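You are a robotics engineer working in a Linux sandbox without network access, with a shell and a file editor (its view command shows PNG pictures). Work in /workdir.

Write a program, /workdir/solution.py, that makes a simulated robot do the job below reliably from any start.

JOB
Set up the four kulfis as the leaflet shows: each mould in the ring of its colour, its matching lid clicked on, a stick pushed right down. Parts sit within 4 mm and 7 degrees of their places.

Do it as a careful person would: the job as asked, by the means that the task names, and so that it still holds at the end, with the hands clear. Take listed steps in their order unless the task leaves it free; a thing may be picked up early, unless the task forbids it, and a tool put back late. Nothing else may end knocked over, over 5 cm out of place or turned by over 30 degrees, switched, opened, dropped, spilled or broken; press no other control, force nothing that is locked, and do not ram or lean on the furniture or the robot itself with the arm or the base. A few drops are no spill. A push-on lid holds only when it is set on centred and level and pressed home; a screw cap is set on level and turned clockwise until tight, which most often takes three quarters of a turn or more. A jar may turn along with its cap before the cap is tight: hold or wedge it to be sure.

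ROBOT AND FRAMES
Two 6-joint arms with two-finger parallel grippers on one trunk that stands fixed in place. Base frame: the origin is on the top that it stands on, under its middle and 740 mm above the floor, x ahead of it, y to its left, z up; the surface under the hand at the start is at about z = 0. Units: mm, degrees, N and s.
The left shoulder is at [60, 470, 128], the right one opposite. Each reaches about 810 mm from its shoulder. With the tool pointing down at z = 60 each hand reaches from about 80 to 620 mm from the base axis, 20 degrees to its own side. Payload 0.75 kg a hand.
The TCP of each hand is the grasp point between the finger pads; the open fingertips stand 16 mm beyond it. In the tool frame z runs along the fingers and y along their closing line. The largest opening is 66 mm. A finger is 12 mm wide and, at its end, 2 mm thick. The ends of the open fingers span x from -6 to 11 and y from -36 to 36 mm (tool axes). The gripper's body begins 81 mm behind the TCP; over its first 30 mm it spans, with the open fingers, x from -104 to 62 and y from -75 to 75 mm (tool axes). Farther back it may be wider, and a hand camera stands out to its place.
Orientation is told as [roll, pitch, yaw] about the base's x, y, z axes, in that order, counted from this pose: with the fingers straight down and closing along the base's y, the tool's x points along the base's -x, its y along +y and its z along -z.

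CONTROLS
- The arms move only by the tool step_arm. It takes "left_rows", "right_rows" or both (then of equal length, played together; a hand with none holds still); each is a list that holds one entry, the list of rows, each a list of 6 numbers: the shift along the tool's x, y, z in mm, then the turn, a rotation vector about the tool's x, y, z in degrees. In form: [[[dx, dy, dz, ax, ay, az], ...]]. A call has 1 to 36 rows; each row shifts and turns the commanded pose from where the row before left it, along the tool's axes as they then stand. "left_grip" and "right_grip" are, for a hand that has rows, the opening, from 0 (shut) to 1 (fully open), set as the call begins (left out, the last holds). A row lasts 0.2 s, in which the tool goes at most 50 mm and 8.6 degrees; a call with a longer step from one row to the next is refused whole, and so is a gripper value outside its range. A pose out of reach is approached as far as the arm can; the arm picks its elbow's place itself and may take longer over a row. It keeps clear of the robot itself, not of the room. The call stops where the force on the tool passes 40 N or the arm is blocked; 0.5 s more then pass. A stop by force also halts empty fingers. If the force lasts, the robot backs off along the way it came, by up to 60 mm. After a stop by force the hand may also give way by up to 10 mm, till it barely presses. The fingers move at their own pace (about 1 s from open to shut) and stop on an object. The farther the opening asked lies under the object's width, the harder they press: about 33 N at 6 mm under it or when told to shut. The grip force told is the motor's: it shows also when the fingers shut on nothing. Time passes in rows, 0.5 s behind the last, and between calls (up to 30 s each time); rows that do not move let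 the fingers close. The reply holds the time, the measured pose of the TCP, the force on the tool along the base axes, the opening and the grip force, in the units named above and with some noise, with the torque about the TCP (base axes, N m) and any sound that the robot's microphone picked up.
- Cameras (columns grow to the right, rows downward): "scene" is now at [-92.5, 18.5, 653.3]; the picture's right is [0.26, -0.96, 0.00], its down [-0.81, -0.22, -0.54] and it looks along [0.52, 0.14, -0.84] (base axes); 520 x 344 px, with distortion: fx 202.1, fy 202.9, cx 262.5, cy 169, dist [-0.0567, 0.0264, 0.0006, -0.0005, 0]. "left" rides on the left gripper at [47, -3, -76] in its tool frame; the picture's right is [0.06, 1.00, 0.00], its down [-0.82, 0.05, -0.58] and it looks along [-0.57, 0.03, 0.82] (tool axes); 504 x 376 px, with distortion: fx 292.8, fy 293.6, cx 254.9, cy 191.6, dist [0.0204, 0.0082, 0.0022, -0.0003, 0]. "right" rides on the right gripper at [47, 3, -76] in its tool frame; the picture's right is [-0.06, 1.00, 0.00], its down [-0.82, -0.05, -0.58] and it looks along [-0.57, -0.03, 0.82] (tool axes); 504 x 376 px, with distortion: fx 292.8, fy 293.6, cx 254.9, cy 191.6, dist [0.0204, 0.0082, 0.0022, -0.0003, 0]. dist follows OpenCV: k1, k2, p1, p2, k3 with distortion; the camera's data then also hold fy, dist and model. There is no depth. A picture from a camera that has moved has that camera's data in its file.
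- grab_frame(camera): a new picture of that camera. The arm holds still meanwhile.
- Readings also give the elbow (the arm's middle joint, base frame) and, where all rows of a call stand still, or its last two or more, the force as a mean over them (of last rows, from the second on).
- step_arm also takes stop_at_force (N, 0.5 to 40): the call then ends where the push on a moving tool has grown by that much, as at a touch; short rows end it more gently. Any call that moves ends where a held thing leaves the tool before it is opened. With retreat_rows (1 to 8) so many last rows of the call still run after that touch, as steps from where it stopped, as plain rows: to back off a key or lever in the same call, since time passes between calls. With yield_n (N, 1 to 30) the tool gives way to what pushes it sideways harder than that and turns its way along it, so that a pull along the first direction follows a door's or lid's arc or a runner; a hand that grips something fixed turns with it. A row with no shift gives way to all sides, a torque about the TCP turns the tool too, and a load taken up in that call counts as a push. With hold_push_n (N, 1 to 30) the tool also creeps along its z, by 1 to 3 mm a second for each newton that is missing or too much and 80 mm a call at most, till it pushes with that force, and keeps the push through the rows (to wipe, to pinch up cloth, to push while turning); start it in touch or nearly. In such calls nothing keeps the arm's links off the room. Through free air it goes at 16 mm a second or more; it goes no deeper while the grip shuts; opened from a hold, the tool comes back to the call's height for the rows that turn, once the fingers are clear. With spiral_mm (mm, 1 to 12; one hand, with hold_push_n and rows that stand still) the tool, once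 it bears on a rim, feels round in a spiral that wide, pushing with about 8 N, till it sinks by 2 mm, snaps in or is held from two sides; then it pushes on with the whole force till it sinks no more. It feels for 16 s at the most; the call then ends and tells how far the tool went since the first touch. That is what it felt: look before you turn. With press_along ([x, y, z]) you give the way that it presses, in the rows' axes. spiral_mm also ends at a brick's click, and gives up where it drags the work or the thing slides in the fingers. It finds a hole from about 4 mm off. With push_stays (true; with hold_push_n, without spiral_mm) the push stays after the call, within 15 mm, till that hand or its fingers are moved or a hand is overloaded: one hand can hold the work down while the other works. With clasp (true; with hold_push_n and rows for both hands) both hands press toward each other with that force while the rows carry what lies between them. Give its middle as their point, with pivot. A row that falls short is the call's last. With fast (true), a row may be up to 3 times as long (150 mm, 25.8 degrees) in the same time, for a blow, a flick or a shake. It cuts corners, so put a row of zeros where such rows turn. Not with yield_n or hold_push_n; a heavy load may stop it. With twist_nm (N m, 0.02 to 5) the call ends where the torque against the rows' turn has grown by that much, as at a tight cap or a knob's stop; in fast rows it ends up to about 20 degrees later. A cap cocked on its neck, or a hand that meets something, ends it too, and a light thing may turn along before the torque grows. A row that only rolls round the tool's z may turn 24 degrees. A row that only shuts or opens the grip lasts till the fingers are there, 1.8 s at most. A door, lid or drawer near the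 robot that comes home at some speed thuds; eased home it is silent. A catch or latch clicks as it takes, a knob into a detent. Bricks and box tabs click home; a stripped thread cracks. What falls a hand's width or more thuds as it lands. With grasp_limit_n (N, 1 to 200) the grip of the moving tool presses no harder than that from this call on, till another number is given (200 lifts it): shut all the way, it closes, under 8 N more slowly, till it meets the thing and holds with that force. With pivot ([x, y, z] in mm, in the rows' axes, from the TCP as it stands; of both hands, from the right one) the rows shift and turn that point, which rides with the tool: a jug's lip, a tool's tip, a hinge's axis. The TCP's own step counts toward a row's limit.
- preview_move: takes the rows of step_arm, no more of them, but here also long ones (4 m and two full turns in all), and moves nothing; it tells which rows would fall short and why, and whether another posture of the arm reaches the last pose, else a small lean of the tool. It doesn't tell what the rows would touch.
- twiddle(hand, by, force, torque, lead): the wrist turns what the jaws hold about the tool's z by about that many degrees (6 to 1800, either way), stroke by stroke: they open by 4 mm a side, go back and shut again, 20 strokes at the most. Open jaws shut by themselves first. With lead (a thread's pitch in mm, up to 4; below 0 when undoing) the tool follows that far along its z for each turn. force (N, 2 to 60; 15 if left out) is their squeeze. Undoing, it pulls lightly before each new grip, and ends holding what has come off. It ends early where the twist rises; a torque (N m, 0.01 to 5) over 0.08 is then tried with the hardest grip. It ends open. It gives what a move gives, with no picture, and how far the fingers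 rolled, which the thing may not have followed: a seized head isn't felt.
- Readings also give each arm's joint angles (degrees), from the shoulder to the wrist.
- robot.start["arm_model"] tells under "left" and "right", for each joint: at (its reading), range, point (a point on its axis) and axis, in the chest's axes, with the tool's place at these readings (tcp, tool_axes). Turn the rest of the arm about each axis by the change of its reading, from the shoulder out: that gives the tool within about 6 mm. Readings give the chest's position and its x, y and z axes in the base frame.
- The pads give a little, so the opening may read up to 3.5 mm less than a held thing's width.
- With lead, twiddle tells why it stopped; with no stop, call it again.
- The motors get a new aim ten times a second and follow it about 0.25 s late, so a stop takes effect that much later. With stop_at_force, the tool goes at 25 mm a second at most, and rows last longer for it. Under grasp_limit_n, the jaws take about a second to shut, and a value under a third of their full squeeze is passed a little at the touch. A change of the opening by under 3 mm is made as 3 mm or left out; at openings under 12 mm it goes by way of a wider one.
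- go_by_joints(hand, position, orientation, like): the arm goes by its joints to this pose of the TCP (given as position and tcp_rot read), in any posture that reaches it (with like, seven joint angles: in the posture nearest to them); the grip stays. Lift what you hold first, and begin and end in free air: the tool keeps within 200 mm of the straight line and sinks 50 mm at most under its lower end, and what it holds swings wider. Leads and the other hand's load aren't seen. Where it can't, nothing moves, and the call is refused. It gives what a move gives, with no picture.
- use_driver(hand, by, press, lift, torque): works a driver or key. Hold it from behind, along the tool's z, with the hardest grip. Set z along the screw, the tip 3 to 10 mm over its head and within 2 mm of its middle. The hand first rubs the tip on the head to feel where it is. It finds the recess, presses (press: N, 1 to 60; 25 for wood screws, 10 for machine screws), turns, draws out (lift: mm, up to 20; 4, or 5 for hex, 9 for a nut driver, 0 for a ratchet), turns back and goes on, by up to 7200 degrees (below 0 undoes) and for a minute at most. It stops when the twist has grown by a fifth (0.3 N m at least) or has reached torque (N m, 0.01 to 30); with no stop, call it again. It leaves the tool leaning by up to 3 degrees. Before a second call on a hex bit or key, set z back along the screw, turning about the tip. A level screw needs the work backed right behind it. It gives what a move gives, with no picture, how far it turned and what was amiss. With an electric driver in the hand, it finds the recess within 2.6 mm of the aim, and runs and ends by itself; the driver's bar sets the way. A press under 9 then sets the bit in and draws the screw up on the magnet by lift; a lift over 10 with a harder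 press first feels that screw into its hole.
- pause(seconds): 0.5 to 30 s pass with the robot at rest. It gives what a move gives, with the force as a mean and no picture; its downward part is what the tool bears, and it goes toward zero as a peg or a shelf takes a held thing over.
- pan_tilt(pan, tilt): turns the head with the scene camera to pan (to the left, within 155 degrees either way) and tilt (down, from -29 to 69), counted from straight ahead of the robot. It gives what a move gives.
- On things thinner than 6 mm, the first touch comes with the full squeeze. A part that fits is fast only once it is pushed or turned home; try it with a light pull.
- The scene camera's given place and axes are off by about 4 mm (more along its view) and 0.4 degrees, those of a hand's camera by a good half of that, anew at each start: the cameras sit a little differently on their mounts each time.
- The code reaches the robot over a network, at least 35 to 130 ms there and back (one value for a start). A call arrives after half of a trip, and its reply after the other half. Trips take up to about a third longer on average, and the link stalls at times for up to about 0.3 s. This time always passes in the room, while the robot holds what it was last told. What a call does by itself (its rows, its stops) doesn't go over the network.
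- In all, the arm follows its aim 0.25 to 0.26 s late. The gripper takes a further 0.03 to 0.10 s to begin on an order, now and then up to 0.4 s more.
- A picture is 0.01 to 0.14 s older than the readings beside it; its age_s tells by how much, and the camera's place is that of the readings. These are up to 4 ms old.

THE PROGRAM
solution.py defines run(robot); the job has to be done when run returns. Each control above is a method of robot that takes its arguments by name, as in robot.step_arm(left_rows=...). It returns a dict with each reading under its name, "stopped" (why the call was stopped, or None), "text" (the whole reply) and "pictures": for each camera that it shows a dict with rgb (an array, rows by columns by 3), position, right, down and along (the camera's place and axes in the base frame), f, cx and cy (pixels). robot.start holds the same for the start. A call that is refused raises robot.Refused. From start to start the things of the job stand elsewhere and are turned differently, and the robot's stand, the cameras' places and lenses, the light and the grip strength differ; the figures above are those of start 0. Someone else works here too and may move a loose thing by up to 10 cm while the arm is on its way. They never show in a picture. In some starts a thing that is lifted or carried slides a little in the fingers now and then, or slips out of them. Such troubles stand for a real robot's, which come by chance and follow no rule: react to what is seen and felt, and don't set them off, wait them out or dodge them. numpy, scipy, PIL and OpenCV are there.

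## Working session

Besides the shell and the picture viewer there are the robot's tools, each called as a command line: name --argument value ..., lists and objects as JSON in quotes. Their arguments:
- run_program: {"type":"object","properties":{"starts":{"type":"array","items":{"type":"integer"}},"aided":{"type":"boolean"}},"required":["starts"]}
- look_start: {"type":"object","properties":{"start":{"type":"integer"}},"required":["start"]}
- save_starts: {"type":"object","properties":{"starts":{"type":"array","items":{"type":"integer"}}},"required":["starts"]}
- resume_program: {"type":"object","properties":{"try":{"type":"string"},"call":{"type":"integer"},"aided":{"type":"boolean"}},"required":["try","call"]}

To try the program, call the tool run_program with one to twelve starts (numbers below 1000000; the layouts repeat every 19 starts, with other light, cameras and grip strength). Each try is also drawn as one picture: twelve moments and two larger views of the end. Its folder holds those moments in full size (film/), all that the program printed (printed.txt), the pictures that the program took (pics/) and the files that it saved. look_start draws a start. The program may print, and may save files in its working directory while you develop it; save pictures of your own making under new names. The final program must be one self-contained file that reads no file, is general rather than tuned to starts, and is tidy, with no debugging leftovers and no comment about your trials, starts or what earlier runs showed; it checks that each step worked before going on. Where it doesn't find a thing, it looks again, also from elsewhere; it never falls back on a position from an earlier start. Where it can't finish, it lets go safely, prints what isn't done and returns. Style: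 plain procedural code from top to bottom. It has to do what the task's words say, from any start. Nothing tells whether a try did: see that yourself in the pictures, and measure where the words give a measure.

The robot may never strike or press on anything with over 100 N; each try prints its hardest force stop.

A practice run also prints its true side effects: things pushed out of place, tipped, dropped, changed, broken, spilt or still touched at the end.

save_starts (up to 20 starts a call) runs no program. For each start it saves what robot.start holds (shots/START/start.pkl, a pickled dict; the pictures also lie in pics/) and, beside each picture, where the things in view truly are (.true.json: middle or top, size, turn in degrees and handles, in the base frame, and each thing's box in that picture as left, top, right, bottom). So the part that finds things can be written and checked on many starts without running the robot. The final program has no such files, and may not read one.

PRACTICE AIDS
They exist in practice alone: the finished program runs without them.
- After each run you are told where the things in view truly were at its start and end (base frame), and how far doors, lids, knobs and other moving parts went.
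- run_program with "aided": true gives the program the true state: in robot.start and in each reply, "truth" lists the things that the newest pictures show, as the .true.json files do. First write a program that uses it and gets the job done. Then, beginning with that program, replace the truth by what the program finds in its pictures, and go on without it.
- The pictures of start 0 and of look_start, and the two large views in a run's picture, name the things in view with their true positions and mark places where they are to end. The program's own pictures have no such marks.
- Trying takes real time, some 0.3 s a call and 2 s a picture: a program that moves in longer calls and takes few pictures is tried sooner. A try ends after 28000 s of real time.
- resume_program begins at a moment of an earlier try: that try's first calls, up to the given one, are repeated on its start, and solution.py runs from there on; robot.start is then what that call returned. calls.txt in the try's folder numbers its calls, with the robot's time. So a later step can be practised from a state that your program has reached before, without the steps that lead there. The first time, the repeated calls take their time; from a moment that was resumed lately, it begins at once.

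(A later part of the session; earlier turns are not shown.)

run_program --starts '[0,1,3,6,9,10,11,12,14,15,17,18]' --aided true

```text
start 0: the program ran to its end; ended at 1395 s after 767 calls; force stops 0; side effects: none; picture: runs/015_start0/film.png
truly, at the start (base frame, mm): kulfi stand middle [381.0, 124.0, 25.0], turned 45.0 degrees; mango mould middle [264.0, 530.0, 19.0], turned 51.0 degrees; bamboo stick middle [490.0, -95.0, 67.0], turned -90.0 degrees; pistachio mould middle [362.0, 429.0, 49.0], turned 84.0 degrees; bamboo stick middle [490.0, -135.0, 67.0], turned -90.0 degrees; rose mould middle [261.0, 285.0, 19.0], turned -51.0 degrees; bamboo stick middle [490.0, -175.0, 67.0], turned -90.0 degrees; chocolate mould middle [449.0, 475.0, 49.0], turned 39.0 degrees; bamboo stick middle [490.0, -215.0, 67.0], turned -90.0 degrees; yellow mould lid middle [291.0, -261.0, 16.0], turned 31.0 degrees; green mould lid middle [447.0, -90.0, 20.0], turned -2.0 degrees; pink mould lid middle [330.0, -72.0, 20.0], turned 69.0 degrees; brown mould lid middle [431.0, -193.0, 20.0], turned 161.0 degrees; stick board middle [395.0, -155.0, 17.0], turned -90.0 degrees; mould board middle [391.0, 406.0, 5.0], turned -91.0 degrees; kulfi leaflet middle [635.0, 186.0, 133.0], turned -91.0 degrees
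truly, at the end (base frame, mm): kulfi stand middle [381.0, 123.0, 25.0], turned 45.0 degrees; mango mould middle [305.0, 47.0, 47.0], turned 145.0 degrees; bamboo stick middle [407.0, 150.0, 77.0], turned -88.0 degrees; pistachio mould middle [357.0, 98.0, 47.0], turned 94.0 degrees; bamboo stick middle [549.0, -136.0, 3.0], turned 31.0 degrees; rose mould middle [407.0, 150.0, 47.0], turned -118.0 degrees; bamboo stick middle [440.0, 77.0, 3.0], turned -18.0 degrees; chocolate mould middle [459.0, 200.0, 47.0], turned 143.0 degrees; yellow mould lid middle [305.0, 47.0, 90.0], turned 68.0 degrees; green mould lid middle [357.0, 98.0, 90.0], turned 50.0 degrees; pink mould lid middle [407.0, 150.0, 90.0], turned -158.0 degrees; brown mould lid middle [459.0, 200.0, 90.0], turned -82.0 degrees; yellow t-shirt middle [333.0, -491.0, 32.0], its own corners (two of the hem, then the upper outer ends) [[254.0, -495.0, 1.0], [326.0, -487.0, 1.0], [382.0, -589.0, 1.0], [278.0, -414.0, 1.0]], the middle of its top edge [417.0, -514.0, 5.0], 21% lying open; mould board middle [390.0, 407.0, 5.0], turned -90.0 degrees; blue napkin middle [342.0, 718.0, 25.0], its own corners [[300.0, 726.0, 1.0], [338.0, 828.0, 1.0], [292.0, 737.0, 49.0], [407.0, 594.0, 3.0]], 21% lying open
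Not done: green stick, brown stick

start 1: the program ran to its end; ended at 1290 s after 735 calls; force stops 0; side effects: none; picture: runs/015_start1/film.png
truly, at the start (base frame, mm): kulfi stand middle [381.0, 185.0, 25.0], turned 130.0 degrees; mango mould middle [394.0, 509.0, 49.0], turned -51.0 degrees; bamboo stick middle [490.0, -45.0, 67.0], turned -90.0 degrees; pistachio mould middle [465.0, 421.0, 49.0], turned -61.0 degrees; bamboo stick middle [490.0, -85.0, 67.0], turned -90.0 degrees; rose mould middle [314.0, 490.0, 49.0], turned 137.0 degrees; bamboo stick middle [490.0, -125.0, 67.0], turned -90.0 degrees; chocolate mould middle [477.0, 564.0, 49.0], turned -163.0 degrees; bamboo stick middle [490.0, -165.0, 67.0], turned -90.0 degrees; yellow mould lid middle [305.0, -195.0, 20.0], turned -69.0 degrees; green mould lid middle [413.0, -5.0, 19.0], turned -137.0 degrees; pink mould lid middle [316.0, -58.0, 20.0], turned -90.0 degrees; brown mould lid middle [404.0, -152.0, 20.0], turned -90.0 degrees; stick board middle [395.0, -105.0, 17.0], turned -90.0 degrees; kulfi leaflet middle [630.0, 180.0, 133.0], turned -90.0 degrees; mould board middle [393.0, 488.0, 5.0], turned -97.0 degrees
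truly, at the end (base frame, mm): kulfi stand middle [381.0, 185.0, 25.0], turned 130.0 degrees; mango mould middle [449.0, 101.0, 47.0], turned 24.0 degrees; bamboo stick middle [384.0, 84.0, 3.0], turned -128.0 degrees; pistachio mould middle [404.0, 157.0, 47.0], turned 81.0 degrees; bamboo stick middle [496.0, 5.0, 22.0], turned -177.0 degrees; rose mould middle [359.0, 212.0, 47.0], turned -104.0 degrees; bamboo stick middle [404.0, 157.0, 77.0], turned 1.0 degrees; chocolate mould middle [312.0, 268.0, 47.0], turned -125.0 degrees; bamboo stick middle [564.0, -145.0, 8.0], turned -106.0 degrees; yellow mould lid middle [449.0, 101.0, 90.0], turned -166.0 degrees; green mould lid middle [404.0, 157.0, 90.0], turned -149.0 degrees; pink mould lid middle [359.0, 212.0, 90.0], turned -67.0 degrees; brown mould lid middle [312.0, 268.0, 90.0], turned -60.0 degrees; yellow t-shirt middle [333.0, -441.0, 32.0], its own corners (two of the hem, then the upper outer ends) [[254.0, -445.0, 1.0], [326.0, -437.0, 1.0], [382.0, -539.0, 1.0], [278.0, -364.0, 1.0]], the middle of its top edge [417.0, -464.0, 5.0], 21% lying open; mould board middle [392.0, 490.0, 5.0], turned -97.0 degrees; blue napkin middle [341.0, 768.0, 25.0], its own corners [[300.0, 776.0, 1.0], [338.0, 878.0, 1.0], [292.0, 787.0, 49.0], [407.0, 644.0, 3.0]], 21% lying open
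Not done: yellow stick, pink stick, brown stick

start 3: the program ran to its end; ended at 1185 s after 666 calls; force stops 0; side effects: none; picture: runs/015_start3/film.png
truly, at the start (base frame, mm): kulfi stand middle [304.0, 139.0, 25.0], turned 3.0 degrees; mango mould middle [344.0, 327.0, 49.0], turned 17.0 degrees; bamboo stick middle [440.0, -145.0, 67.0], turned -90.0 degrees; pistachio mould middle [409.0, 285.0, 49.0], turned 4.0 degrees; bamboo stick middle [440.0, -185.0, 67.0], turned -90.0 degrees; rose mould middle [215.0, 305.0, 19.0], turned 93.0 degrees; bamboo stick middle [440.0, -225.0, 67.0], turned -90.0 degrees; chocolate mould middle [364.0, 491.0, 19.0], turned 12.0 degrees; bamboo stick middle [440.0, -265.0, 67.0], turned -90.0 degrees; yellow mould lid middle [266.0, -252.0, 20.0], turned -90.0 degrees; green mould lid middle [354.0, -158.0, 20.0], turned -90.0 degrees; pink mould lid middle [269.0, -112.0, 20.0], turned 32.0 degrees; brown mould lid middle [338.0, -266.0, 20.0], turned -166.0 degrees; stick board middle [345.0, -205.0, 17.0], turned -90.0 degrees; kulfi leaflet middle [590.0, 92.0, 133.0], turned -89.0 degrees; mould board middle [359.0, 355.0, 5.0], turned -94.0 degrees
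truly, at the end (base frame, mm): kulfi stand middle [304.0, 139.0, 25.0], turned 3.0 degrees; mango mould middle [196.0, 132.0, 47.0], turned -5.0 degrees; bamboo stick middle [412.0, 145.0, 77.0], turned -51.0 degrees; pistachio mould middle [269.0, 136.0, 47.0], turned -179.0 degrees; bamboo stick middle [269.0, 136.0, 77.0], turned -99.0 degrees; rose mould middle [164.0, 190.0, 19.0], turned -69.0 degrees; bamboo stick middle [196.0, 132.0, 77.0], turned 174.0 degrees; chocolate mould middle [412.0, 144.0, 47.0], turned 100.0 degrees; bamboo stick middle [383.0, -183.0, 12.0], turned -151.0 degrees; yellow mould lid middle [196.0, 132.0, 90.0], turned -120.0 degrees; green mould lid middle [269.0, 136.0, 90.0], turned -34.0 degrees; pink mould lid middle [273.0, -119.0, 20.0], turned 31.0 degrees; brown mould lid middle [412.0, 144.0, 90.0], turned 165.0 degrees; yellow t-shirt middle [283.0, -541.0, 32.0], its own corners (two of the hem, then the upper outer ends) [[204.0, -545.0, 1.0], [276.0, -537.0, 1.0], [332.0, -639.0, 1.0], [228.0, -464.0, 1.0]], the middle of its top edge [367.0, -564.0, 5.0], 21% lying open; mould board middle [359.0, 354.0, 5.0], turned -94.0 degrees; blue napkin middle [292.0, 667.0, 24.0], its own corners [[250.0, 676.0, 1.0], [288.0, 778.0, 1.0], [245.0, 686.0, 49.0], [357.0, 544.0, 3.0]], 21% lying open
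Not done: pink mould, pink lid, pink stick

start 6: the program ran to its end; ended at 2118 s after 1205 calls; force stops 0; side effects: none; picture: runs/015_start6/film.png
truly, at the start (base frame, mm): kulfi stand middle [363.0, -14.0, 25.0], turned 115.0 degrees; mango mould middle [343.0, 360.0, 49.0], turned -89.0 degrees; bamboo stick middle [490.0, -245.0, 67.0], turned -90.0 degrees; pistachio mould middle [425.0, 219.0, 49.0], turned -80.0 degrees; bamboo stick middle [490.0, -285.0, 67.0], turned -90.0 degrees; rose mould middle [330.0, 195.0, 49.0], turned -116.0 degrees; bamboo stick middle [490.0, -325.0, 67.0], turned -90.0 degrees; chocolate mould middle [453.0, 358.0, 49.0], turned 110.0 degrees; bamboo stick middle [490.0, -365.0, 67.0], turned -90.0 degrees; yellow mould lid middle [322.0, -410.0, 17.0], turned -16.0 degrees; green mould lid middle [414.0, -242.0, 20.0], turned -77.0 degrees; pink mould lid middle [316.0, -258.0, 20.0], turned -90.0 degrees; brown mould lid middle [438.0, -384.0, 20.0], turned 1.0 degrees; stick board middle [395.0, -305.0, 17.0], turned -90.0 degrees; kulfi leaflet middle [633.0, 25.0, 133.0], turned -92.0 degrees; mould board middle [397.0, 271.0, 5.0], turned -94.0 degrees
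truly, at the end (base frame, mm): kulfi stand middle [363.0, -14.0, 25.0], turned 115.0 degrees; mango mould middle [408.0, -112.0, 47.0], turned 92.0 degrees; bamboo stick middle [465.0, -75.0, 3.0], turned -161.0 degrees; pistachio mould middle [378.0, -47.0, 47.0], turned -103.0 degrees; bamboo stick middle [378.0, -47.0, 77.0], turned -113.0 degrees; rose mould middle [349.0, 20.0, 49.0], turned -63.0 degrees; bamboo stick middle [408.0, -112.0, 77.0], turned 124.0 degrees; chocolate mould middle [318.0, 85.0, 47.0], turned 164.0 degrees; bamboo stick middle [318.0, 86.0, 77.0], turned -41.0 degrees; yellow mould lid middle [408.0, -112.0, 90.0], turned 23.0 degrees; green mould lid middle [378.0, -47.0, 90.0], turned -97.0 degrees; pink mould lid middle [317.0, -250.0, 20.0], turned -91.0 degrees; brown mould lid middle [318.0, 85.0, 90.0], turned 51.0 degrees; blue napkin middle [341.0, 568.0, 25.0], its own corners [[300.0, 576.0, 1.0], [338.0, 678.0, 1.0], [292.0, 587.0, 49.0], [407.0, 444.0, 3.0]], 21% lying open; yellow t-shirt middle [333.0, -641.0, 32.0], its own corners (two of the hem, then the upper outer ends) [[254.0, -645.0, 1.0], [326.0, -637.0, 1.0], [382.0, -739.0, 1.0], [279.0, -564.0, 1.0]], the middle of its top edge [417.0, -664.0, 5.0], 21% lying open; stick board middle [395.0, -299.0, 17.0], turned -91.0 degrees
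Not done: pink mould, pink lid, pink stick

start 9: the program ran to its end; ended at 1160 s after 657 calls; force stops 0; side effects: none; picture: runs/015_start9/film.png
truly, at the start (base frame, mm): kulfi stand middle [357.0, 50.0, 25.0], turned 42.0 degrees; mango mould middle [338.0, 354.0, 49.0], turned 76.0 degrees; bamboo stick middle [490.0, -195.0, 67.0], turned -90.0 degrees; pistachio mould middle [453.0, 297.0, 49.0], turned 163.0 degrees; bamboo stick middle [490.0, -235.0, 67.0], turned -90.0 degrees; rose mould middle [345.0, 268.0, 49.0], turned 89.0 degrees; bamboo stick middle [490.0, -275.0, 67.0], turned -90.0 degrees; chocolate mould middle [398.0, 419.0, 49.0], turned -178.0 degrees; bamboo stick middle [490.0, -315.0, 67.0], turned -90.0 degrees; yellow mould lid middle [316.0, -302.0, 20.0], turned -90.0 degrees; green mould lid middle [432.0, -191.0, 20.0], turned 34.0 degrees; pink mould lid middle [327.0, -165.0, 20.0], turned 11.0 degrees; brown mould lid middle [420.0, -323.0, 20.0], turned 178.0 degrees; stick board middle [395.0, -255.0, 17.0], turned -90.0 degrees; mould board middle [368.0, 336.0, 5.0], turned -78.0 degrees; kulfi leaflet middle [643.0, 13.0, 133.0], turned -90.0 degrees
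truly, at the end (base frame, mm): kulfi stand middle [357.0, 50.0, 25.0], turned 42.0 degrees; mango mould middle [277.0, -22.0, 47.0], turned 31.0 degrees; pistachio mould middle [330.0, 27.0, 47.0], turned -118.0 degrees; rose mould middle [385.0, 74.0, 47.0], turned 39.0 degrees; bamboo stick middle [330.0, 26.0, 77.0], turned 125.0 degrees; chocolate mould middle [438.0, 123.0, 47.0], turned -65.0 degrees; bamboo stick middle [276.0, -23.0, 77.0], turned -141.0 degrees; yellow mould lid middle [277.0, -22.0, 90.0], turned -60.0 degrees; green mould lid middle [330.0, 27.0, 90.0], turned 64.0 degrees; pink mould lid middle [385.0, 74.0, 90.0], turned -8.0 degrees; brown mould lid middle [438.0, 123.0, 90.0], turned 159.0 degrees; yellow t-shirt middle [333.0, -591.0, 32.0], its own corners (two of the hem, then the upper outer ends) [[254.0, -595.0, 1.0], [326.0, -587.0, 1.0], [382.0, -689.0, 1.0], [278.0, -514.0, 1.0]], the middle of its top edge [417.0, -614.0, 5.0], 21% lying open; blue napkin middle [342.0, 618.0, 25.0], its own corners [[300.0, 626.0, 1.0], [338.0, 728.0, 1.0], [292.0, 637.0, 49.0], [407.0, 494.0, 3.0]], 21% lying open; mould board middle [368.0, 336.0, 5.0], turned -78.0 degrees; stick board middle [398.0, -256.0, 17.0], turned -90.0 degrees
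All four kulfis are set up.

start 10: the program ran to its end; ended at 1440 s after 774 calls; force stops 0; side effects: none; picture: runs/015_start10/film.png
truly, at the start (base frame, mm): kulfi stand middle [316.0, 138.0, 25.0], turned -22.0 degrees; mango mould middle [276.0, 455.0, 49.0], turned 83.0 degrees; bamboo stick middle [440.0, -145.0, 67.0], turned -90.0 degrees; pistachio mould middle [390.0, 318.0, 49.0], turned -90.0 degrees; bamboo stick middle [440.0, -185.0, 67.0], turned -90.0 degrees; rose mould middle [309.0, 314.0, 49.0], turned 37.0 degrees; bamboo stick middle [440.0, -225.0, 67.0], turned -90.0 degrees; chocolate mould middle [372.0, 435.0, 49.0], turned -169.0 degrees; bamboo stick middle [440.0, -265.0, 67.0], turned -90.0 degrees; yellow mould lid middle [266.0, -252.0, 20.0], turned -90.0 degrees; green mould lid middle [354.0, -158.0, 20.0], turned -90.0 degrees; pink mould lid middle [279.0, -137.0, 20.0], turned -72.0 degrees; brown mould lid middle [354.0, -252.0, 20.0], turned -90.0 degrees; stick board middle [345.0, -205.0, 17.0], turned -90.0 degrees; kulfi leaflet middle [588.0, 88.0, 133.0], turned -90.0 degrees; mould board middle [340.0, 365.0, 5.0], turned -90.0 degrees
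truly, at the end (base frame, mm): kulfi stand middle [316.0, 138.0, 25.0], turned -23.0 degrees; mango mould middle [217.0, 178.0, 47.0], turned 2.0 degrees; pistachio mould middle [284.0, 151.0, 47.0], turned -26.0 degrees; bamboo stick middle [285.0, 152.0, 77.0], turned 94.0 degrees; rose mould middle [348.0, 124.0, 47.0], turned -57.0 degrees; bamboo stick middle [349.0, 124.0, 77.0], turned 19.0 degrees; chocolate mould middle [415.0, 96.0, 47.0], turned 151.0 degrees; bamboo stick middle [217.0, 178.0, 77.0], turned -41.0 degrees; yellow mould lid middle [217.0, 178.0, 90.0], turned 33.0 degrees; green mould lid middle [284.0, 151.0, 90.0], turned 14.0 degrees; pink mould lid middle [348.0, 124.0, 90.0], turned 50.0 degrees; brown mould lid middle [415.0, 96.0, 90.0], turned 18.0 degrees; yellow t-shirt middle [283.0, -541.0, 32.0], its own corners (two of the hem, then the upper outer ends) [[204.0, -545.0, 1.0], [276.0, -537.0, 1.0], [332.0, -639.0, 1.0], [228.0, -464.0, 1.0]], the middle of its top edge [367.0, -564.0, 5.0], 21% lying open; mould board middle [340.0, 365.0, 5.0], turned -90.0 degrees; blue napkin middle [292.0, 668.0, 25.0], its own corners [[250.0, 676.0, 1.0], [288.0, 778.0, 1.0], [242.0, 687.0, 49.0], [357.0, 544.0, 3.0]], 21% lying open; stick board middle [345.0, -205.0, 17.0], turned -90.0 degrees
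All four kulfis are set up.

start 11: the program ran to its end; ended at 1183 s after 637 calls; force stops 0; side effects: none; picture: runs/015_start11/film.png
truly, at the start (base frame, mm): kulfi stand middle [335.0, 165.0, 25.0], turned 147.0 degrees; mango mould middle [336.0, 457.0, 49.0], turned -86.0 degrees; bamboo stick middle [490.0, -95.0, 67.0], turned -90.0 degrees; pistachio mould middle [362.0, 359.0, 49.0], turned 63.0 degrees; bamboo stick middle [490.0, -135.0, 67.0], turned -90.0 degrees; rose mould middle [253.0, 378.0, 19.0], turned -90.0 degrees; bamboo stick middle [490.0, -175.0, 67.0], turned -90.0 degrees; chocolate mould middle [457.0, 501.0, 49.0], turned 24.0 degrees; bamboo stick middle [490.0, -215.0, 67.0], turned -90.0 degrees; yellow mould lid middle [308.0, -210.0, 20.0], turned -68.0 degrees; green mould lid middle [404.0, -108.0, 20.0], turned -90.0 degrees; pink mould lid middle [316.0, -108.0, 20.0], turned -90.0 degrees; brown mould lid middle [429.0, -259.0, 17.0], turned 58.0 degrees; stick board middle [395.0, -155.0, 17.0], turned -90.0 degrees; kulfi leaflet middle [631.0, 210.0, 133.0], turned -92.0 degrees; mould board middle [390.0, 414.0, 5.0], turned -86.0 degrees
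truly, at the end (base frame, mm): kulfi stand middle [335.0, 165.0, 25.0], turned 147.0 degrees; mango mould middle [424.0, 107.0, 47.0], turned -131.0 degrees; bamboo stick middle [242.0, 224.0, 77.0], turned 29.0 degrees; pistachio mould middle [365.0, 145.0, 47.0], turned 40.0 degrees; bamboo stick middle [304.0, 184.0, 77.0], turned 7.0 degrees; rose mould middle [304.0, 185.0, 47.0], turned -83.0 degrees; bamboo stick middle [364.0, 145.0, 77.0], turned -106.0 degrees; chocolate mould middle [242.0, 224.0, 47.0], turned -31.0 degrees; bamboo stick middle [424.0, 107.0, 77.0], turned 78.0 degrees; yellow mould lid middle [424.0, 107.0, 90.0], turned -151.0 degrees; green mould lid middle [365.0, 145.0, 90.0], turned 7.0 degrees; pink mould lid middle [304.0, 185.0, 90.0], turned -74.0 degrees; brown mould lid middle [242.0, 224.0, 90.0], turned 117.0 degrees; yellow t-shirt middle [333.0, -491.0, 32.0], its own corners (two of the hem, then the upper outer ends) [[254.0, -495.0, 1.0], [326.0, -487.0, 1.0], [382.0, -589.0, 1.0], [278.0, -414.0, 1.0]], the middle of its top edge [417.0, -514.0, 5.0], 21% lying open; mould board middle [390.0, 414.0, 5.0], turned -86.0 degrees; blue napkin middle [342.0, 718.0, 25.0], its own corners [[300.0, 726.0, 1.0], [338.0, 828.0, 1.0], [292.0, 737.0, 49.0], [407.0, 594.0, 3.0]], 21% lying open
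All four kulfis are set up.

start 12: the program ran to its end; ended at 2064 s after 1147 calls; force stops 0; side effects: none; picture: runs/015_start12/film.png
truly, at the start (base frame, mm): kulfi stand middle [326.0, 89.0, 25.0], turned -39.0 degrees; mango mould middle [246.0, 443.0, 49.0], turned -50.0 degrees; bamboo stick middle [435.0, -152.0, 67.0], turned -97.0 degrees; pistachio mould middle [381.0, 298.0, 49.0], turned 27.0 degrees; bamboo stick middle [430.0, -191.0, 67.0], turned -97.0 degrees; rose mould middle [251.0, 357.0, 49.0], turned 146.0 degrees; bamboo stick middle [425.0, -231.0, 67.0], turned -97.0 degrees; chocolate mould middle [354.0, 407.0, 49.0], turned -12.0 degrees; bamboo stick middle [420.0, -271.0, 67.0], turned -97.0 degrees; yellow mould lid middle [249.0, -237.0, 20.0], turned -97.0 degrees; green mould lid middle [348.0, -154.0, 20.0], turned -97.0 degrees; pink mould lid middle [266.0, -120.0, 20.0], turned -23.0 degrees; brown mould lid middle [337.0, -247.0, 20.0], turned -97.0 degrees; kulfi leaflet middle [590.0, 66.0, 133.0], turned -91.0 degrees; stick board middle [333.0, -200.0, 17.0], turned -97.0 degrees; mould board middle [340.0, 365.0, 5.0], turned -90.0 degrees
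truly, at the end (base frame, mm): kulfi stand middle [326.0, 89.0, 25.0], turned -39.0 degrees; mango mould middle [272.0, 365.0, 29.0], turned -138.0 degrees; bamboo stick middle [299.0, 111.0, 77.0], turned -166.0 degrees; pistachio mould middle [298.0, 110.0, 47.0], turned -4.0 degrees; bamboo stick middle [336.0, -27.0, 3.0], turned 59.0 degrees; rose mould middle [353.0, 67.0, 47.0], turned 121.0 degrees; bamboo stick middle [409.0, 22.0, 77.0], turned -173.0 degrees; chocolate mould middle [409.0, 22.0, 47.0], turned -56.0 degrees; bamboo stick middle [352.0, 67.0, 77.0], turned -129.0 degrees; yellow mould lid middle [247.0, -233.0, 20.0], turned -98.0 degrees; green mould lid middle [298.0, 110.0, 90.0], turned 127.0 degrees; pink mould lid middle [353.0, 67.0, 90.0], turned 38.0 degrees; brown mould lid middle [409.0, 22.0, 90.0], turned -69.0 degrees; yellow t-shirt middle [283.0, -540.0, 31.0], its own corners (two of the hem, then the upper outer ends) [[204.0, -545.0, 1.0], [276.0, -537.0, 1.0], [332.0, -639.0, 1.0], [228.0, -464.0, 1.0]], the middle of its top edge [367.0, -564.0, 5.0], 21% lying open; mould board middle [340.0, 365.0, 5.0], turned -90.0 degrees; blue napkin middle [291.0, 668.0, 25.0], its own corners [[250.0, 676.0, 1.0], [288.0, 778.0, 1.0], [242.0, 687.0, 49.0], [357.0, 544.0, 3.0]], 21% lying open
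Not done: yellow mould, yellow lid, yellow stick

start 14: the program ran to its end; ended at 1315 s after 743 calls; force stops 0; side effects: none; picture: runs/015_start14/film.png
truly, at the start (base frame, mm): kulfi stand middle [301.0, 119.0, 25.0], turned -178.0 degrees; mango mould middle [324.0, 424.0, 49.0], turned -173.0 degrees; bamboo stick middle [440.0, -145.0, 67.0], turned -90.0 degrees; pistachio mould middle [363.0, 338.0, 49.0], turned 99.0 degrees; bamboo stick middle [440.0, -185.0, 67.0], turned -90.0 degrees; rose mould middle [252.0, 293.0, 49.0], turned 121.0 degrees; bamboo stick middle [440.0, -225.0, 67.0], turned -90.0 degrees; chocolate mould middle [387.0, 471.0, 19.0], turned 8.0 degrees; bamboo stick middle [440.0, -265.0, 67.0], turned -90.0 degrees; yellow mould lid middle [256.0, -278.0, 20.0], turned -45.0 degrees; green mould lid middle [354.0, -158.0, 20.0], turned -90.0 degrees; pink mould lid middle [266.0, -158.0, 20.0], turned -90.0 degrees; brown mould lid middle [354.0, -252.0, 20.0], turned -90.0 degrees; stick board middle [345.0, -205.0, 17.0], turned -90.0 degrees; kulfi leaflet middle [595.0, 117.0, 133.0], turned -90.0 degrees; mould board middle [339.0, 331.0, 5.0], turned -84.0 degrees
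truly, at the end (base frame, mm): kulfi stand middle [301.0, 119.0, 25.0], turned -178.0 degrees; mango mould middle [408.0, 124.0, 47.0], turned -151.0 degrees; pistachio mould middle [338.0, 120.0, 47.0], turned 71.0 degrees; bamboo stick middle [194.0, 114.0, 77.0], turned 73.0 degrees; rose mould middle [266.0, 118.0, 47.0], turned 150.0 degrees; bamboo stick middle [266.0, 119.0, 77.0], turned -137.0 degrees; chocolate mould middle [194.0, 114.0, 47.0], turned 83.0 degrees; yellow mould lid middle [408.0, 124.0, 90.0], turned 54.0 degrees; green mould lid middle [338.0, 120.0, 90.0], turned -71.0 degrees; pink mould lid middle [266.0, 118.0, 90.0], turned -50.0 degrees; brown mould lid middle [194.0, 114.0, 90.0], turned -52.0 degrees; yellow t-shirt middle [283.0, -541.0, 32.0], its own corners (two of the hem, then the upper outer ends) [[204.0, -545.0, 1.0], [276.0, -537.0, 1.0], [332.0, -639.0, 1.0], [228.0, -464.0, 1.0]], the middle of its top edge [367.0, -564.0, 5.0], 21% lying open; mould board middle [339.0, 331.0, 5.0], turned -84.0 degrees; blue napkin middle [291.0, 668.0, 25.0], its own corners [[250.0, 676.0, 1.0], [288.0, 778.0, 1.0], [242.0, 687.0, 49.0], [357.0, 544.0, 3.0]], 21% lying open; stick board middle [346.0, -203.0, 17.0], turned -90.0 degrees
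All four kulfis are set up.

start 15: the program ran to its end; ended at 1327 s after 696 calls; force stops 0; side effects: none; picture: runs/015_start15/film.png
truly, at the start (base frame, mm): kulfi stand middle [317.0, 62.0, 25.0], turned -178.0 degrees; mango mould middle [215.0, 560.0, 20.0], turned -92.0 degrees; bamboo stick middle [436.0, -41.0, 67.0], turned -89.0 degrees; pistachio mould middle [355.0, 417.0, 49.0], turned 82.0 degrees; bamboo stick middle [437.0, -81.0, 67.0], turned -89.0 degrees; rose mould middle [251.0, 439.0, 49.0], turned 73.0 degrees; bamboo stick middle [438.0, -121.0, 67.0], turned -89.0 degrees; chocolate mould middle [413.0, 566.0, 49.0], turned 135.0 degrees; bamboo stick middle [439.0, -161.0, 67.0], turned -89.0 degrees; yellow mould lid middle [294.0, -208.0, 17.0], turned -23.0 degrees; green mould lid middle [380.0, -41.0, 20.0], turned 116.0 degrees; pink mould lid middle [278.0, -49.0, 20.0], turned 6.0 degrees; brown mould lid middle [391.0, -177.0, 20.0], turned 89.0 degrees; kulfi leaflet middle [580.0, 180.0, 133.0], turned -90.0 degrees; stick board middle [342.0, -103.0, 17.0], turned -89.0 degrees; mould board middle [350.0, 480.0, 5.0], turned -93.0 degrees
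truly, at the end (base frame, mm): kulfi stand middle [317.0, 62.0, 25.0], turned -178.0 degrees; mango mould middle [425.0, 64.0, 47.0], turned -135.0 degrees; bamboo stick middle [443.0, -22.0, 12.0], turned -104.0 degrees; pistachio mould middle [353.0, 63.0, 47.0], turned 23.0 degrees; bamboo stick middle [283.0, 60.0, 77.0], turned 95.0 degrees; rose mould middle [282.0, 60.0, 47.0], turned -69.0 degrees; bamboo stick middle [210.0, 58.0, 77.0], turned -32.0 degrees; chocolate mould middle [210.0, 57.0, 47.0], turned -101.0 degrees; bamboo stick middle [425.0, 65.0, 77.0], turned -176.0 degrees; yellow mould lid middle [425.0, 64.0, 90.0], turned -31.0 degrees; green mould lid middle [376.0, 19.0, 17.0], turned 109.0 degrees; pink mould lid middle [282.0, 60.0, 90.0], turned 8.0 degrees; brown mould lid middle [210.0, 57.0, 90.0], turned 127.0 degrees; yellow t-shirt middle [283.0, -441.0, 32.0], its own corners (two of the hem, then the upper outer ends) [[204.0, -445.0, 1.0], [276.0, -437.0, 1.0], [332.0, -539.0, 1.0], [228.0, -364.0, 1.0]], the middle of its top edge [367.0, -464.0, 5.0], 21% lying open; mould board middle [350.0, 480.0, 5.0], turned -93.0 degrees; blue napkin middle [291.0, 768.0, 25.0], its own corners [[250.0, 776.0, 1.0], [288.0, 878.0, 1.0], [242.0, 787.0, 49.0], [357.0, 644.0, 3.0]], 21% lying open
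Not done: green lid, green stick

start 17: the program ran to its end; ended at 1334 s after 688 calls; force stops 0; side effects: none; picture: runs/015_start17/film.png
truly, at the start (base frame, mm): kulfi stand middle [309.0, 172.0, 25.0], turned 41.0 degrees; mango mould middle [335.0, 614.0, 19.0], turned -14.0 degrees; bamboo stick middle [440.0, -45.0, 67.0], turned -90.0 degrees; pistachio mould middle [394.0, 387.0, 49.0], turned 56.0 degrees; bamboo stick middle [440.0, -85.0, 67.0], turned -90.0 degrees; rose mould middle [272.0, 381.0, 49.0], turned 23.0 degrees; bamboo stick middle [440.0, -125.0, 67.0], turned -90.0 degrees; chocolate mould middle [384.0, 600.0, 19.0], turned 17.0 degrees; bamboo stick middle [440.0, -165.0, 67.0], turned -90.0 degrees; yellow mould lid middle [245.0, -199.0, 17.0], turned -92.0 degrees; green mould lid middle [386.0, -24.0, 20.0], turned -113.0 degrees; pink mould lid middle [272.0, -24.0, 20.0], turned 77.0 degrees; brown mould lid middle [382.0, -174.0, 20.0], turned 104.0 degrees; stick board middle [345.0, -105.0, 17.0], turned -90.0 degrees; kulfi leaflet middle [574.0, 252.0, 133.0], turned -92.0 degrees; mould board middle [340.0, 465.0, 5.0], turned -90.0 degrees
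truly, at the end (base frame, mm): kulfi stand middle [309.0, 172.0, 25.0], turned 41.0 degrees; mango mould middle [154.0, 557.0, 19.0], turned -138.0 degrees; pistachio mould middle [282.0, 148.0, 47.0], turned 155.0 degrees; bamboo stick middle [337.0, 194.0, 77.0], turned -95.0 degrees; rose mould middle [337.0, 194.0, 47.0], turned 68.0 degrees; bamboo stick middle [282.0, 148.0, 77.0], turned -117.0 degrees; chocolate mould middle [390.0, 241.0, 47.0], turned -21.0 degrees; bamboo stick middle [441.0, -165.0, 67.0], turned -90.0 degrees; yellow mould lid middle [245.0, -199.0, 17.0], turned -92.0 degrees; green mould lid middle [282.0, 148.0, 90.0], turned -129.0 degrees; pink mould lid middle [337.0, 194.0, 90.0], turned 92.0 degrees; brown mould lid middle [390.0, 241.0, 90.0], turned -162.0 degrees; yellow t-shirt middle [283.0, -441.0, 32.0], its own corners (two of the hem, then the upper outer ends) [[204.0, -445.0, 1.0], [276.0, -437.0, 1.0], [332.0, -539.0, 1.0], [228.0, -364.0, 1.0]], the middle of its top edge [367.0, -464.0, 5.0], 21% lying open; mould board middle [340.0, 464.0, 5.0], turned -90.0 degrees; kulfi leaflet middle [574.0, 252.0, 133.0], turned -92.0 degrees; blue napkin middle [292.0, 767.0, 25.0], its own corners [[250.0, 776.0, 1.0], [288.0, 878.0, 1.0], [243.0, 787.0, 49.0], [359.0, 642.0, 3.0]], 21% lying open
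Not done: yellow mould, yellow lid, yellow stick

start 18: the program ran to its end; ended at 1013 s after 572 calls; force stops 0; side effects: none; picture: runs/015_start18/film.png
truly, at the start (base frame, mm): kulfi stand middle [344.0, 113.0, 25.0], turned 4.0 degrees; mango mould middle [307.0, 386.0, 49.0], turned 76.0 degrees; bamboo stick middle [490.0, -195.0, 67.0], turned -90.0 degrees; pistachio mould middle [458.0, 225.0, 49.0], turned -38.0 degrees; bamboo stick middle [490.0, -235.0, 67.0], turned -90.0 degrees; rose mould middle [333.0, 281.0, 49.0], turned 89.0 degrees; bamboo stick middle [490.0, -275.0, 67.0], turned -90.0 degrees; chocolate mould middle [425.0, 373.0, 49.0], turned -16.0 degrees; bamboo stick middle [490.0, -315.0, 67.0], turned -90.0 degrees; yellow mould lid middle [316.0, -302.0, 20.0], turned -90.0 degrees; green mould lid middle [445.0, -210.0, 20.0], turned 84.0 degrees; pink mould lid middle [363.0, -185.0, 20.0], turned -151.0 degrees; brown mould lid middle [406.0, -333.0, 20.0], turned -143.0 degrees; stick board middle [395.0, -255.0, 17.0], turned -90.0 degrees; mould board middle [394.0, 304.0, 5.0], turned -88.0 degrees; kulfi leaflet middle [633.0, 39.0, 133.0], turned -91.0 degrees
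truly, at the end (base frame, mm): kulfi stand middle [344.0, 113.0, 25.0], turned 4.0 degrees; mango mould middle [237.0, 106.0, 47.0], turned 31.0 degrees; bamboo stick middle [381.0, 114.0, 77.0], turned -164.0 degrees; pistachio mould middle [348.0, 171.0, 19.0], turned -114.0 degrees; bamboo stick middle [237.0, 106.0, 77.0], turned -71.0 degrees; rose mould middle [381.0, 115.0, 47.0], turned 81.0 degrees; bamboo stick middle [555.0, -286.0, 3.0], turned -152.0 degrees; chocolate mould middle [453.0, 119.0, 47.0], turned -36.0 degrees; bamboo stick middle [452.0, 119.0, 77.0], turned -50.0 degrees; yellow mould lid middle [237.0, 106.0, 90.0], turned -87.0 degrees; green mould lid middle [445.0, -210.0, 20.0], turned 84.0 degrees; pink mould lid middle [381.0, 115.0, 90.0], turned 34.0 degrees; brown mould lid middle [453.0, 119.0, 90.0], turned -179.0 degrees; yellow t-shirt middle [333.0, -591.0, 32.0], its own corners (two of the hem, then the upper outer ends) [[254.0, -595.0, 1.0], [326.0, -587.0, 1.0], [382.0, -689.0, 1.0], [278.0, -514.0, 1.0]], the middle of its top edge [417.0, -614.0, 5.0], 21% lying open; blue napkin middle [342.0, 618.0, 25.0], its own corners [[300.0, 626.0, 1.0], [338.0, 728.0, 1.0], [292.0, 637.0, 49.0], [407.0, 494.0, 3.0]], 21% lying open; mould board middle [394.0, 304.0, 5.0], turned -88.0 degrees
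Not done: green mould, green lid, green stick
```

```bash
cd /workdir && ls && wc -l src/*
```

```text
__pycache__
dev
pics
py
runs
shots
solution.py
src
start0
v
  192 src/p1_base.py
  133 src/p2_motion.py
  334 src/p3_vision.py
  163 src/p4_plan.py
   77 src/p5_calibrate.py
  241 src/p6_find.py
  180 src/p7_grasp.py
  279 src/p8_handle.py
  165 src/p9_run.py
 1764 total
```

```bash
cd /workdir && python3 dev/drops.py 015 short 2>&1 | head -150
```

```text
## 015_start0 Not done: green stick, brown stick t 1391
   lid brown #414: r-30>table l30 l0
   stick brown #480: r-20>otherhand meeting#493 NOAPPR1#502 NOAPPR1#511
   stick pink #523: r60 DROP found(167,-144,6 t90) r70 SLIP found(242,-186,6 t90) r70 SLIP found(242,-181,6 t90) r70
   stick green #639: r-40 DROP found(436,70,6 t90) noroute
   stick brown #743: l-90 r-70>table noroute
   stick brown #764: noroute GIVEUP#766 GIVEUP#766
## 015_start1 Not done: yellow stick, pink stick, brown stick t 1285
   mould pink #153: l0 DROP found(440,256,21 t85) l-90>table l-50
   lid pink #284: l40 l-20
   lid brown #401: r-20>table DROP | found(317,9,17 t11) l0
   stick brown #455: l60 l-40 DROP found(377,88,6 t90) noroute
   stick pink #482: r70 DROP found(508,-26,6 t90) noroute
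   stick yellow #544: r-50 DROP found(509,-26,6 t90) noroute
   stick pink #575: found(509,-27,6 t90) found(515,-47,6 t90) noroute
   stick pink #607: found(509,-27,6 t90) noroute
   stick yellow #631: found(500,-11,6 t90) noroute
   stick pink #693: found(477,-95,6 t90) noroute
   stick yellow #730: noroute GIVEUP#734 GIVEUP#734
## 015_start3 Not done: pink mould, pink lid, pink stick t 1176
   mould green #111: l0 DROP found(384,262,26 t83) l-110>table l-80>table l-50
   mould pink #238: l60 DROP found(162,190,17 t85) noroute | noroute | noroute GIVEUP#264
   stick brown #376: r60 DROP found(476,-153,6 t90) noroute
   stick yellow #475: r-30 DROP found(510,-289,6 t90) found(472,-240,6 t90) r50
   stick brown #551: r60 DROP found(379,-175,6 t90) r-60 NOAPPR1#578 r60 NOAPPR1#585 r-70 NOAPPR2#598 r80 NOAPPR2#611 r-60 NOAPPR1#618 | r70
## 015_start6 Not done: pink mould, pink lid, pink stick t 2110
   mould yellow #50: l-40 DROP found(421,-623,19 t77) found(260,-606,18 t79) found(407,-633,23 t85) found(261,-600,23 t87) found(261,-583,25 t82) found(263,-606,20 t86)
   mould pink #226: l-10 DROP found(654,-227,15 t74) found(642,-211,24 t83) found(410,131,18 t70) found(645,-195,18 t79) found(403,147,24 t78) found(639,-208,24 t81)
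   mould brown #368: l0 DROP found(399,263,27 t84) l50 SLIP found(331,233,27 t84) l-50
   mould yellow #436: found(259,-587,23 t82) found(263,-610,20 t86) found(563,322,16 t82) l-100>table l-100>table
   mould pink #524: found(655,-232,21 t88) found(635,-204,19 t75) found(641,-214,24 t83) found(645,-200,17 t79) found(399,146,22 t73)
   mould pink #707: noroute | found(642,-217,24 t84) found(307,-204,21 t71) l-10 noroute GIVEUP#785
   lid brown #785: r-20 DROP found(449,-214,14 t172) r160>otherhand meeting#824
   lid green #867: r-20 DROP found(430,-178,9 t179) r-180>otherhand NOAPPR2#893 r-170>otherhand meeting#907
   stick brown #1005: r-30 DROP found(464,-66,6 t90) noroute
   stick yellow #1097: r-10 DROP found(451,-282,6 t90) r70 NOAPPR1#1123 r-70
## 015_start9 All four kulfis are set up. t 1151
   stick pink #424: r-40 DROP found(492,11,6 t90) r120>table r-60
## 015_start10 All four kulfis are set up. t 1430
   mould green #137: l0 SLIP found(320,278,27 t84) l60
   lid yellow #288: r-40 DROP found(269,-229,22 t0) r-40 NOAPPR1#313 r-40 SLIP found(327,-262,19 t0) r-40
   stick yellow #521: r-40 DROP found(515,-291,6 t90) found(443,-287,67 t0) r-40 notin | NOAPPR1#573 | found(179,-29,6 t90) r70
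   stick green #720: found(372,-123,6 t90) r-60
## 015_start11 All four kulfis are set up. t 1176
   stick green #455: r-50 DROP found(550,-130,6 t90) r120>table r-60
## 015_start12 Not done: yellow mould, yellow lid, yellow stick t 2058
   mould yellow #183: l10 DROP found(368,-553,15 t81) found(215,-499,21 t83) found(217,-489,22 t82) found(249,-649,12 t80) found(216,-489,22 t82) found(217,-499,20 t83) | found(246,-645,20 t90) found(248,-648,12 t81) found(248,-647,11 t81) found(250,-645,13 t81) found(363,-532,23 t84) | found(252,-654,21 t91) found(217,-496,21 t83)
   lid green #690: r-30 DROP found(205,-104,14 t175) r-170>otherhand meeting#733
   lid pink #772: r-30 DROP found(324,-54,18 t2) r160>otherhand meeting#819
   stick pink #973: r-30 DROP found(341,-20,6 t90) noroute
   stick pink #1072: r-30 DROP found(371,-211,6 t90) r70 | NOAPPR2#1141
## 015_start14 All four kulfis are set up. t 1307
   mould green #148: l0 DROP notin
   mould pink #167: l0 DROP found(622,-106,17 t79) found(294,98,68 t85) r-30
   lid pink #342: r-30 SLIP found(285,-48,11 t0) r-30
   stick pink #556: r-40 DROP found(436,-100,6 t90) r-100>table r-60 NOAPPR2#619 r80 NOAPPR0#624 r-70
## 015_start15 Not done: green lid, green stick t 1318
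   mould yellow #204: l120>table DROP | found(464,277,19 t85) l-70
   lid green #321: r-20 DROP found(369,14,20 t13) noroute
   lid green #472: noroute | noroute | noroute GIVEUP#479
   stick yellow #479: r-40 DROP found(440,-26,6 t90) noroute
   stick pink #515: r-20 DROP found(516,-104,6 t90) found(342,-123,6 t90) r70
## 015_start17 Not done: yellow mould, yellow lid, yellow stick t 1325
   mould green #64: l0 DROP found(396,75,22 t86) l-100>table l-50
   mould yellow #208: l-90>table DROP | found(145,556,22 t80) noroute
   mould yellow #286: noroute | noroute GIVEUP#292
   lid brown #405: r-20>table l30 l-10
## 015_start18 Not done: green mould, green lid, green stick t 1003
   mould green #120: l0 DROP found(349,167,19 t84) noroute
   mould green #171: noroute | noroute | noroute GIVEUP#179
   lid brown #179: r-50 DROP found(408,-335,19 t1) r-50 SLIP found(438,-345,20 t1) r-50
   stick brown #345: r60 DROP found(517,-153,6 t90) noroute
   stick pink #369: r-40 DROP found(518,-144,6 t90) noroute
```

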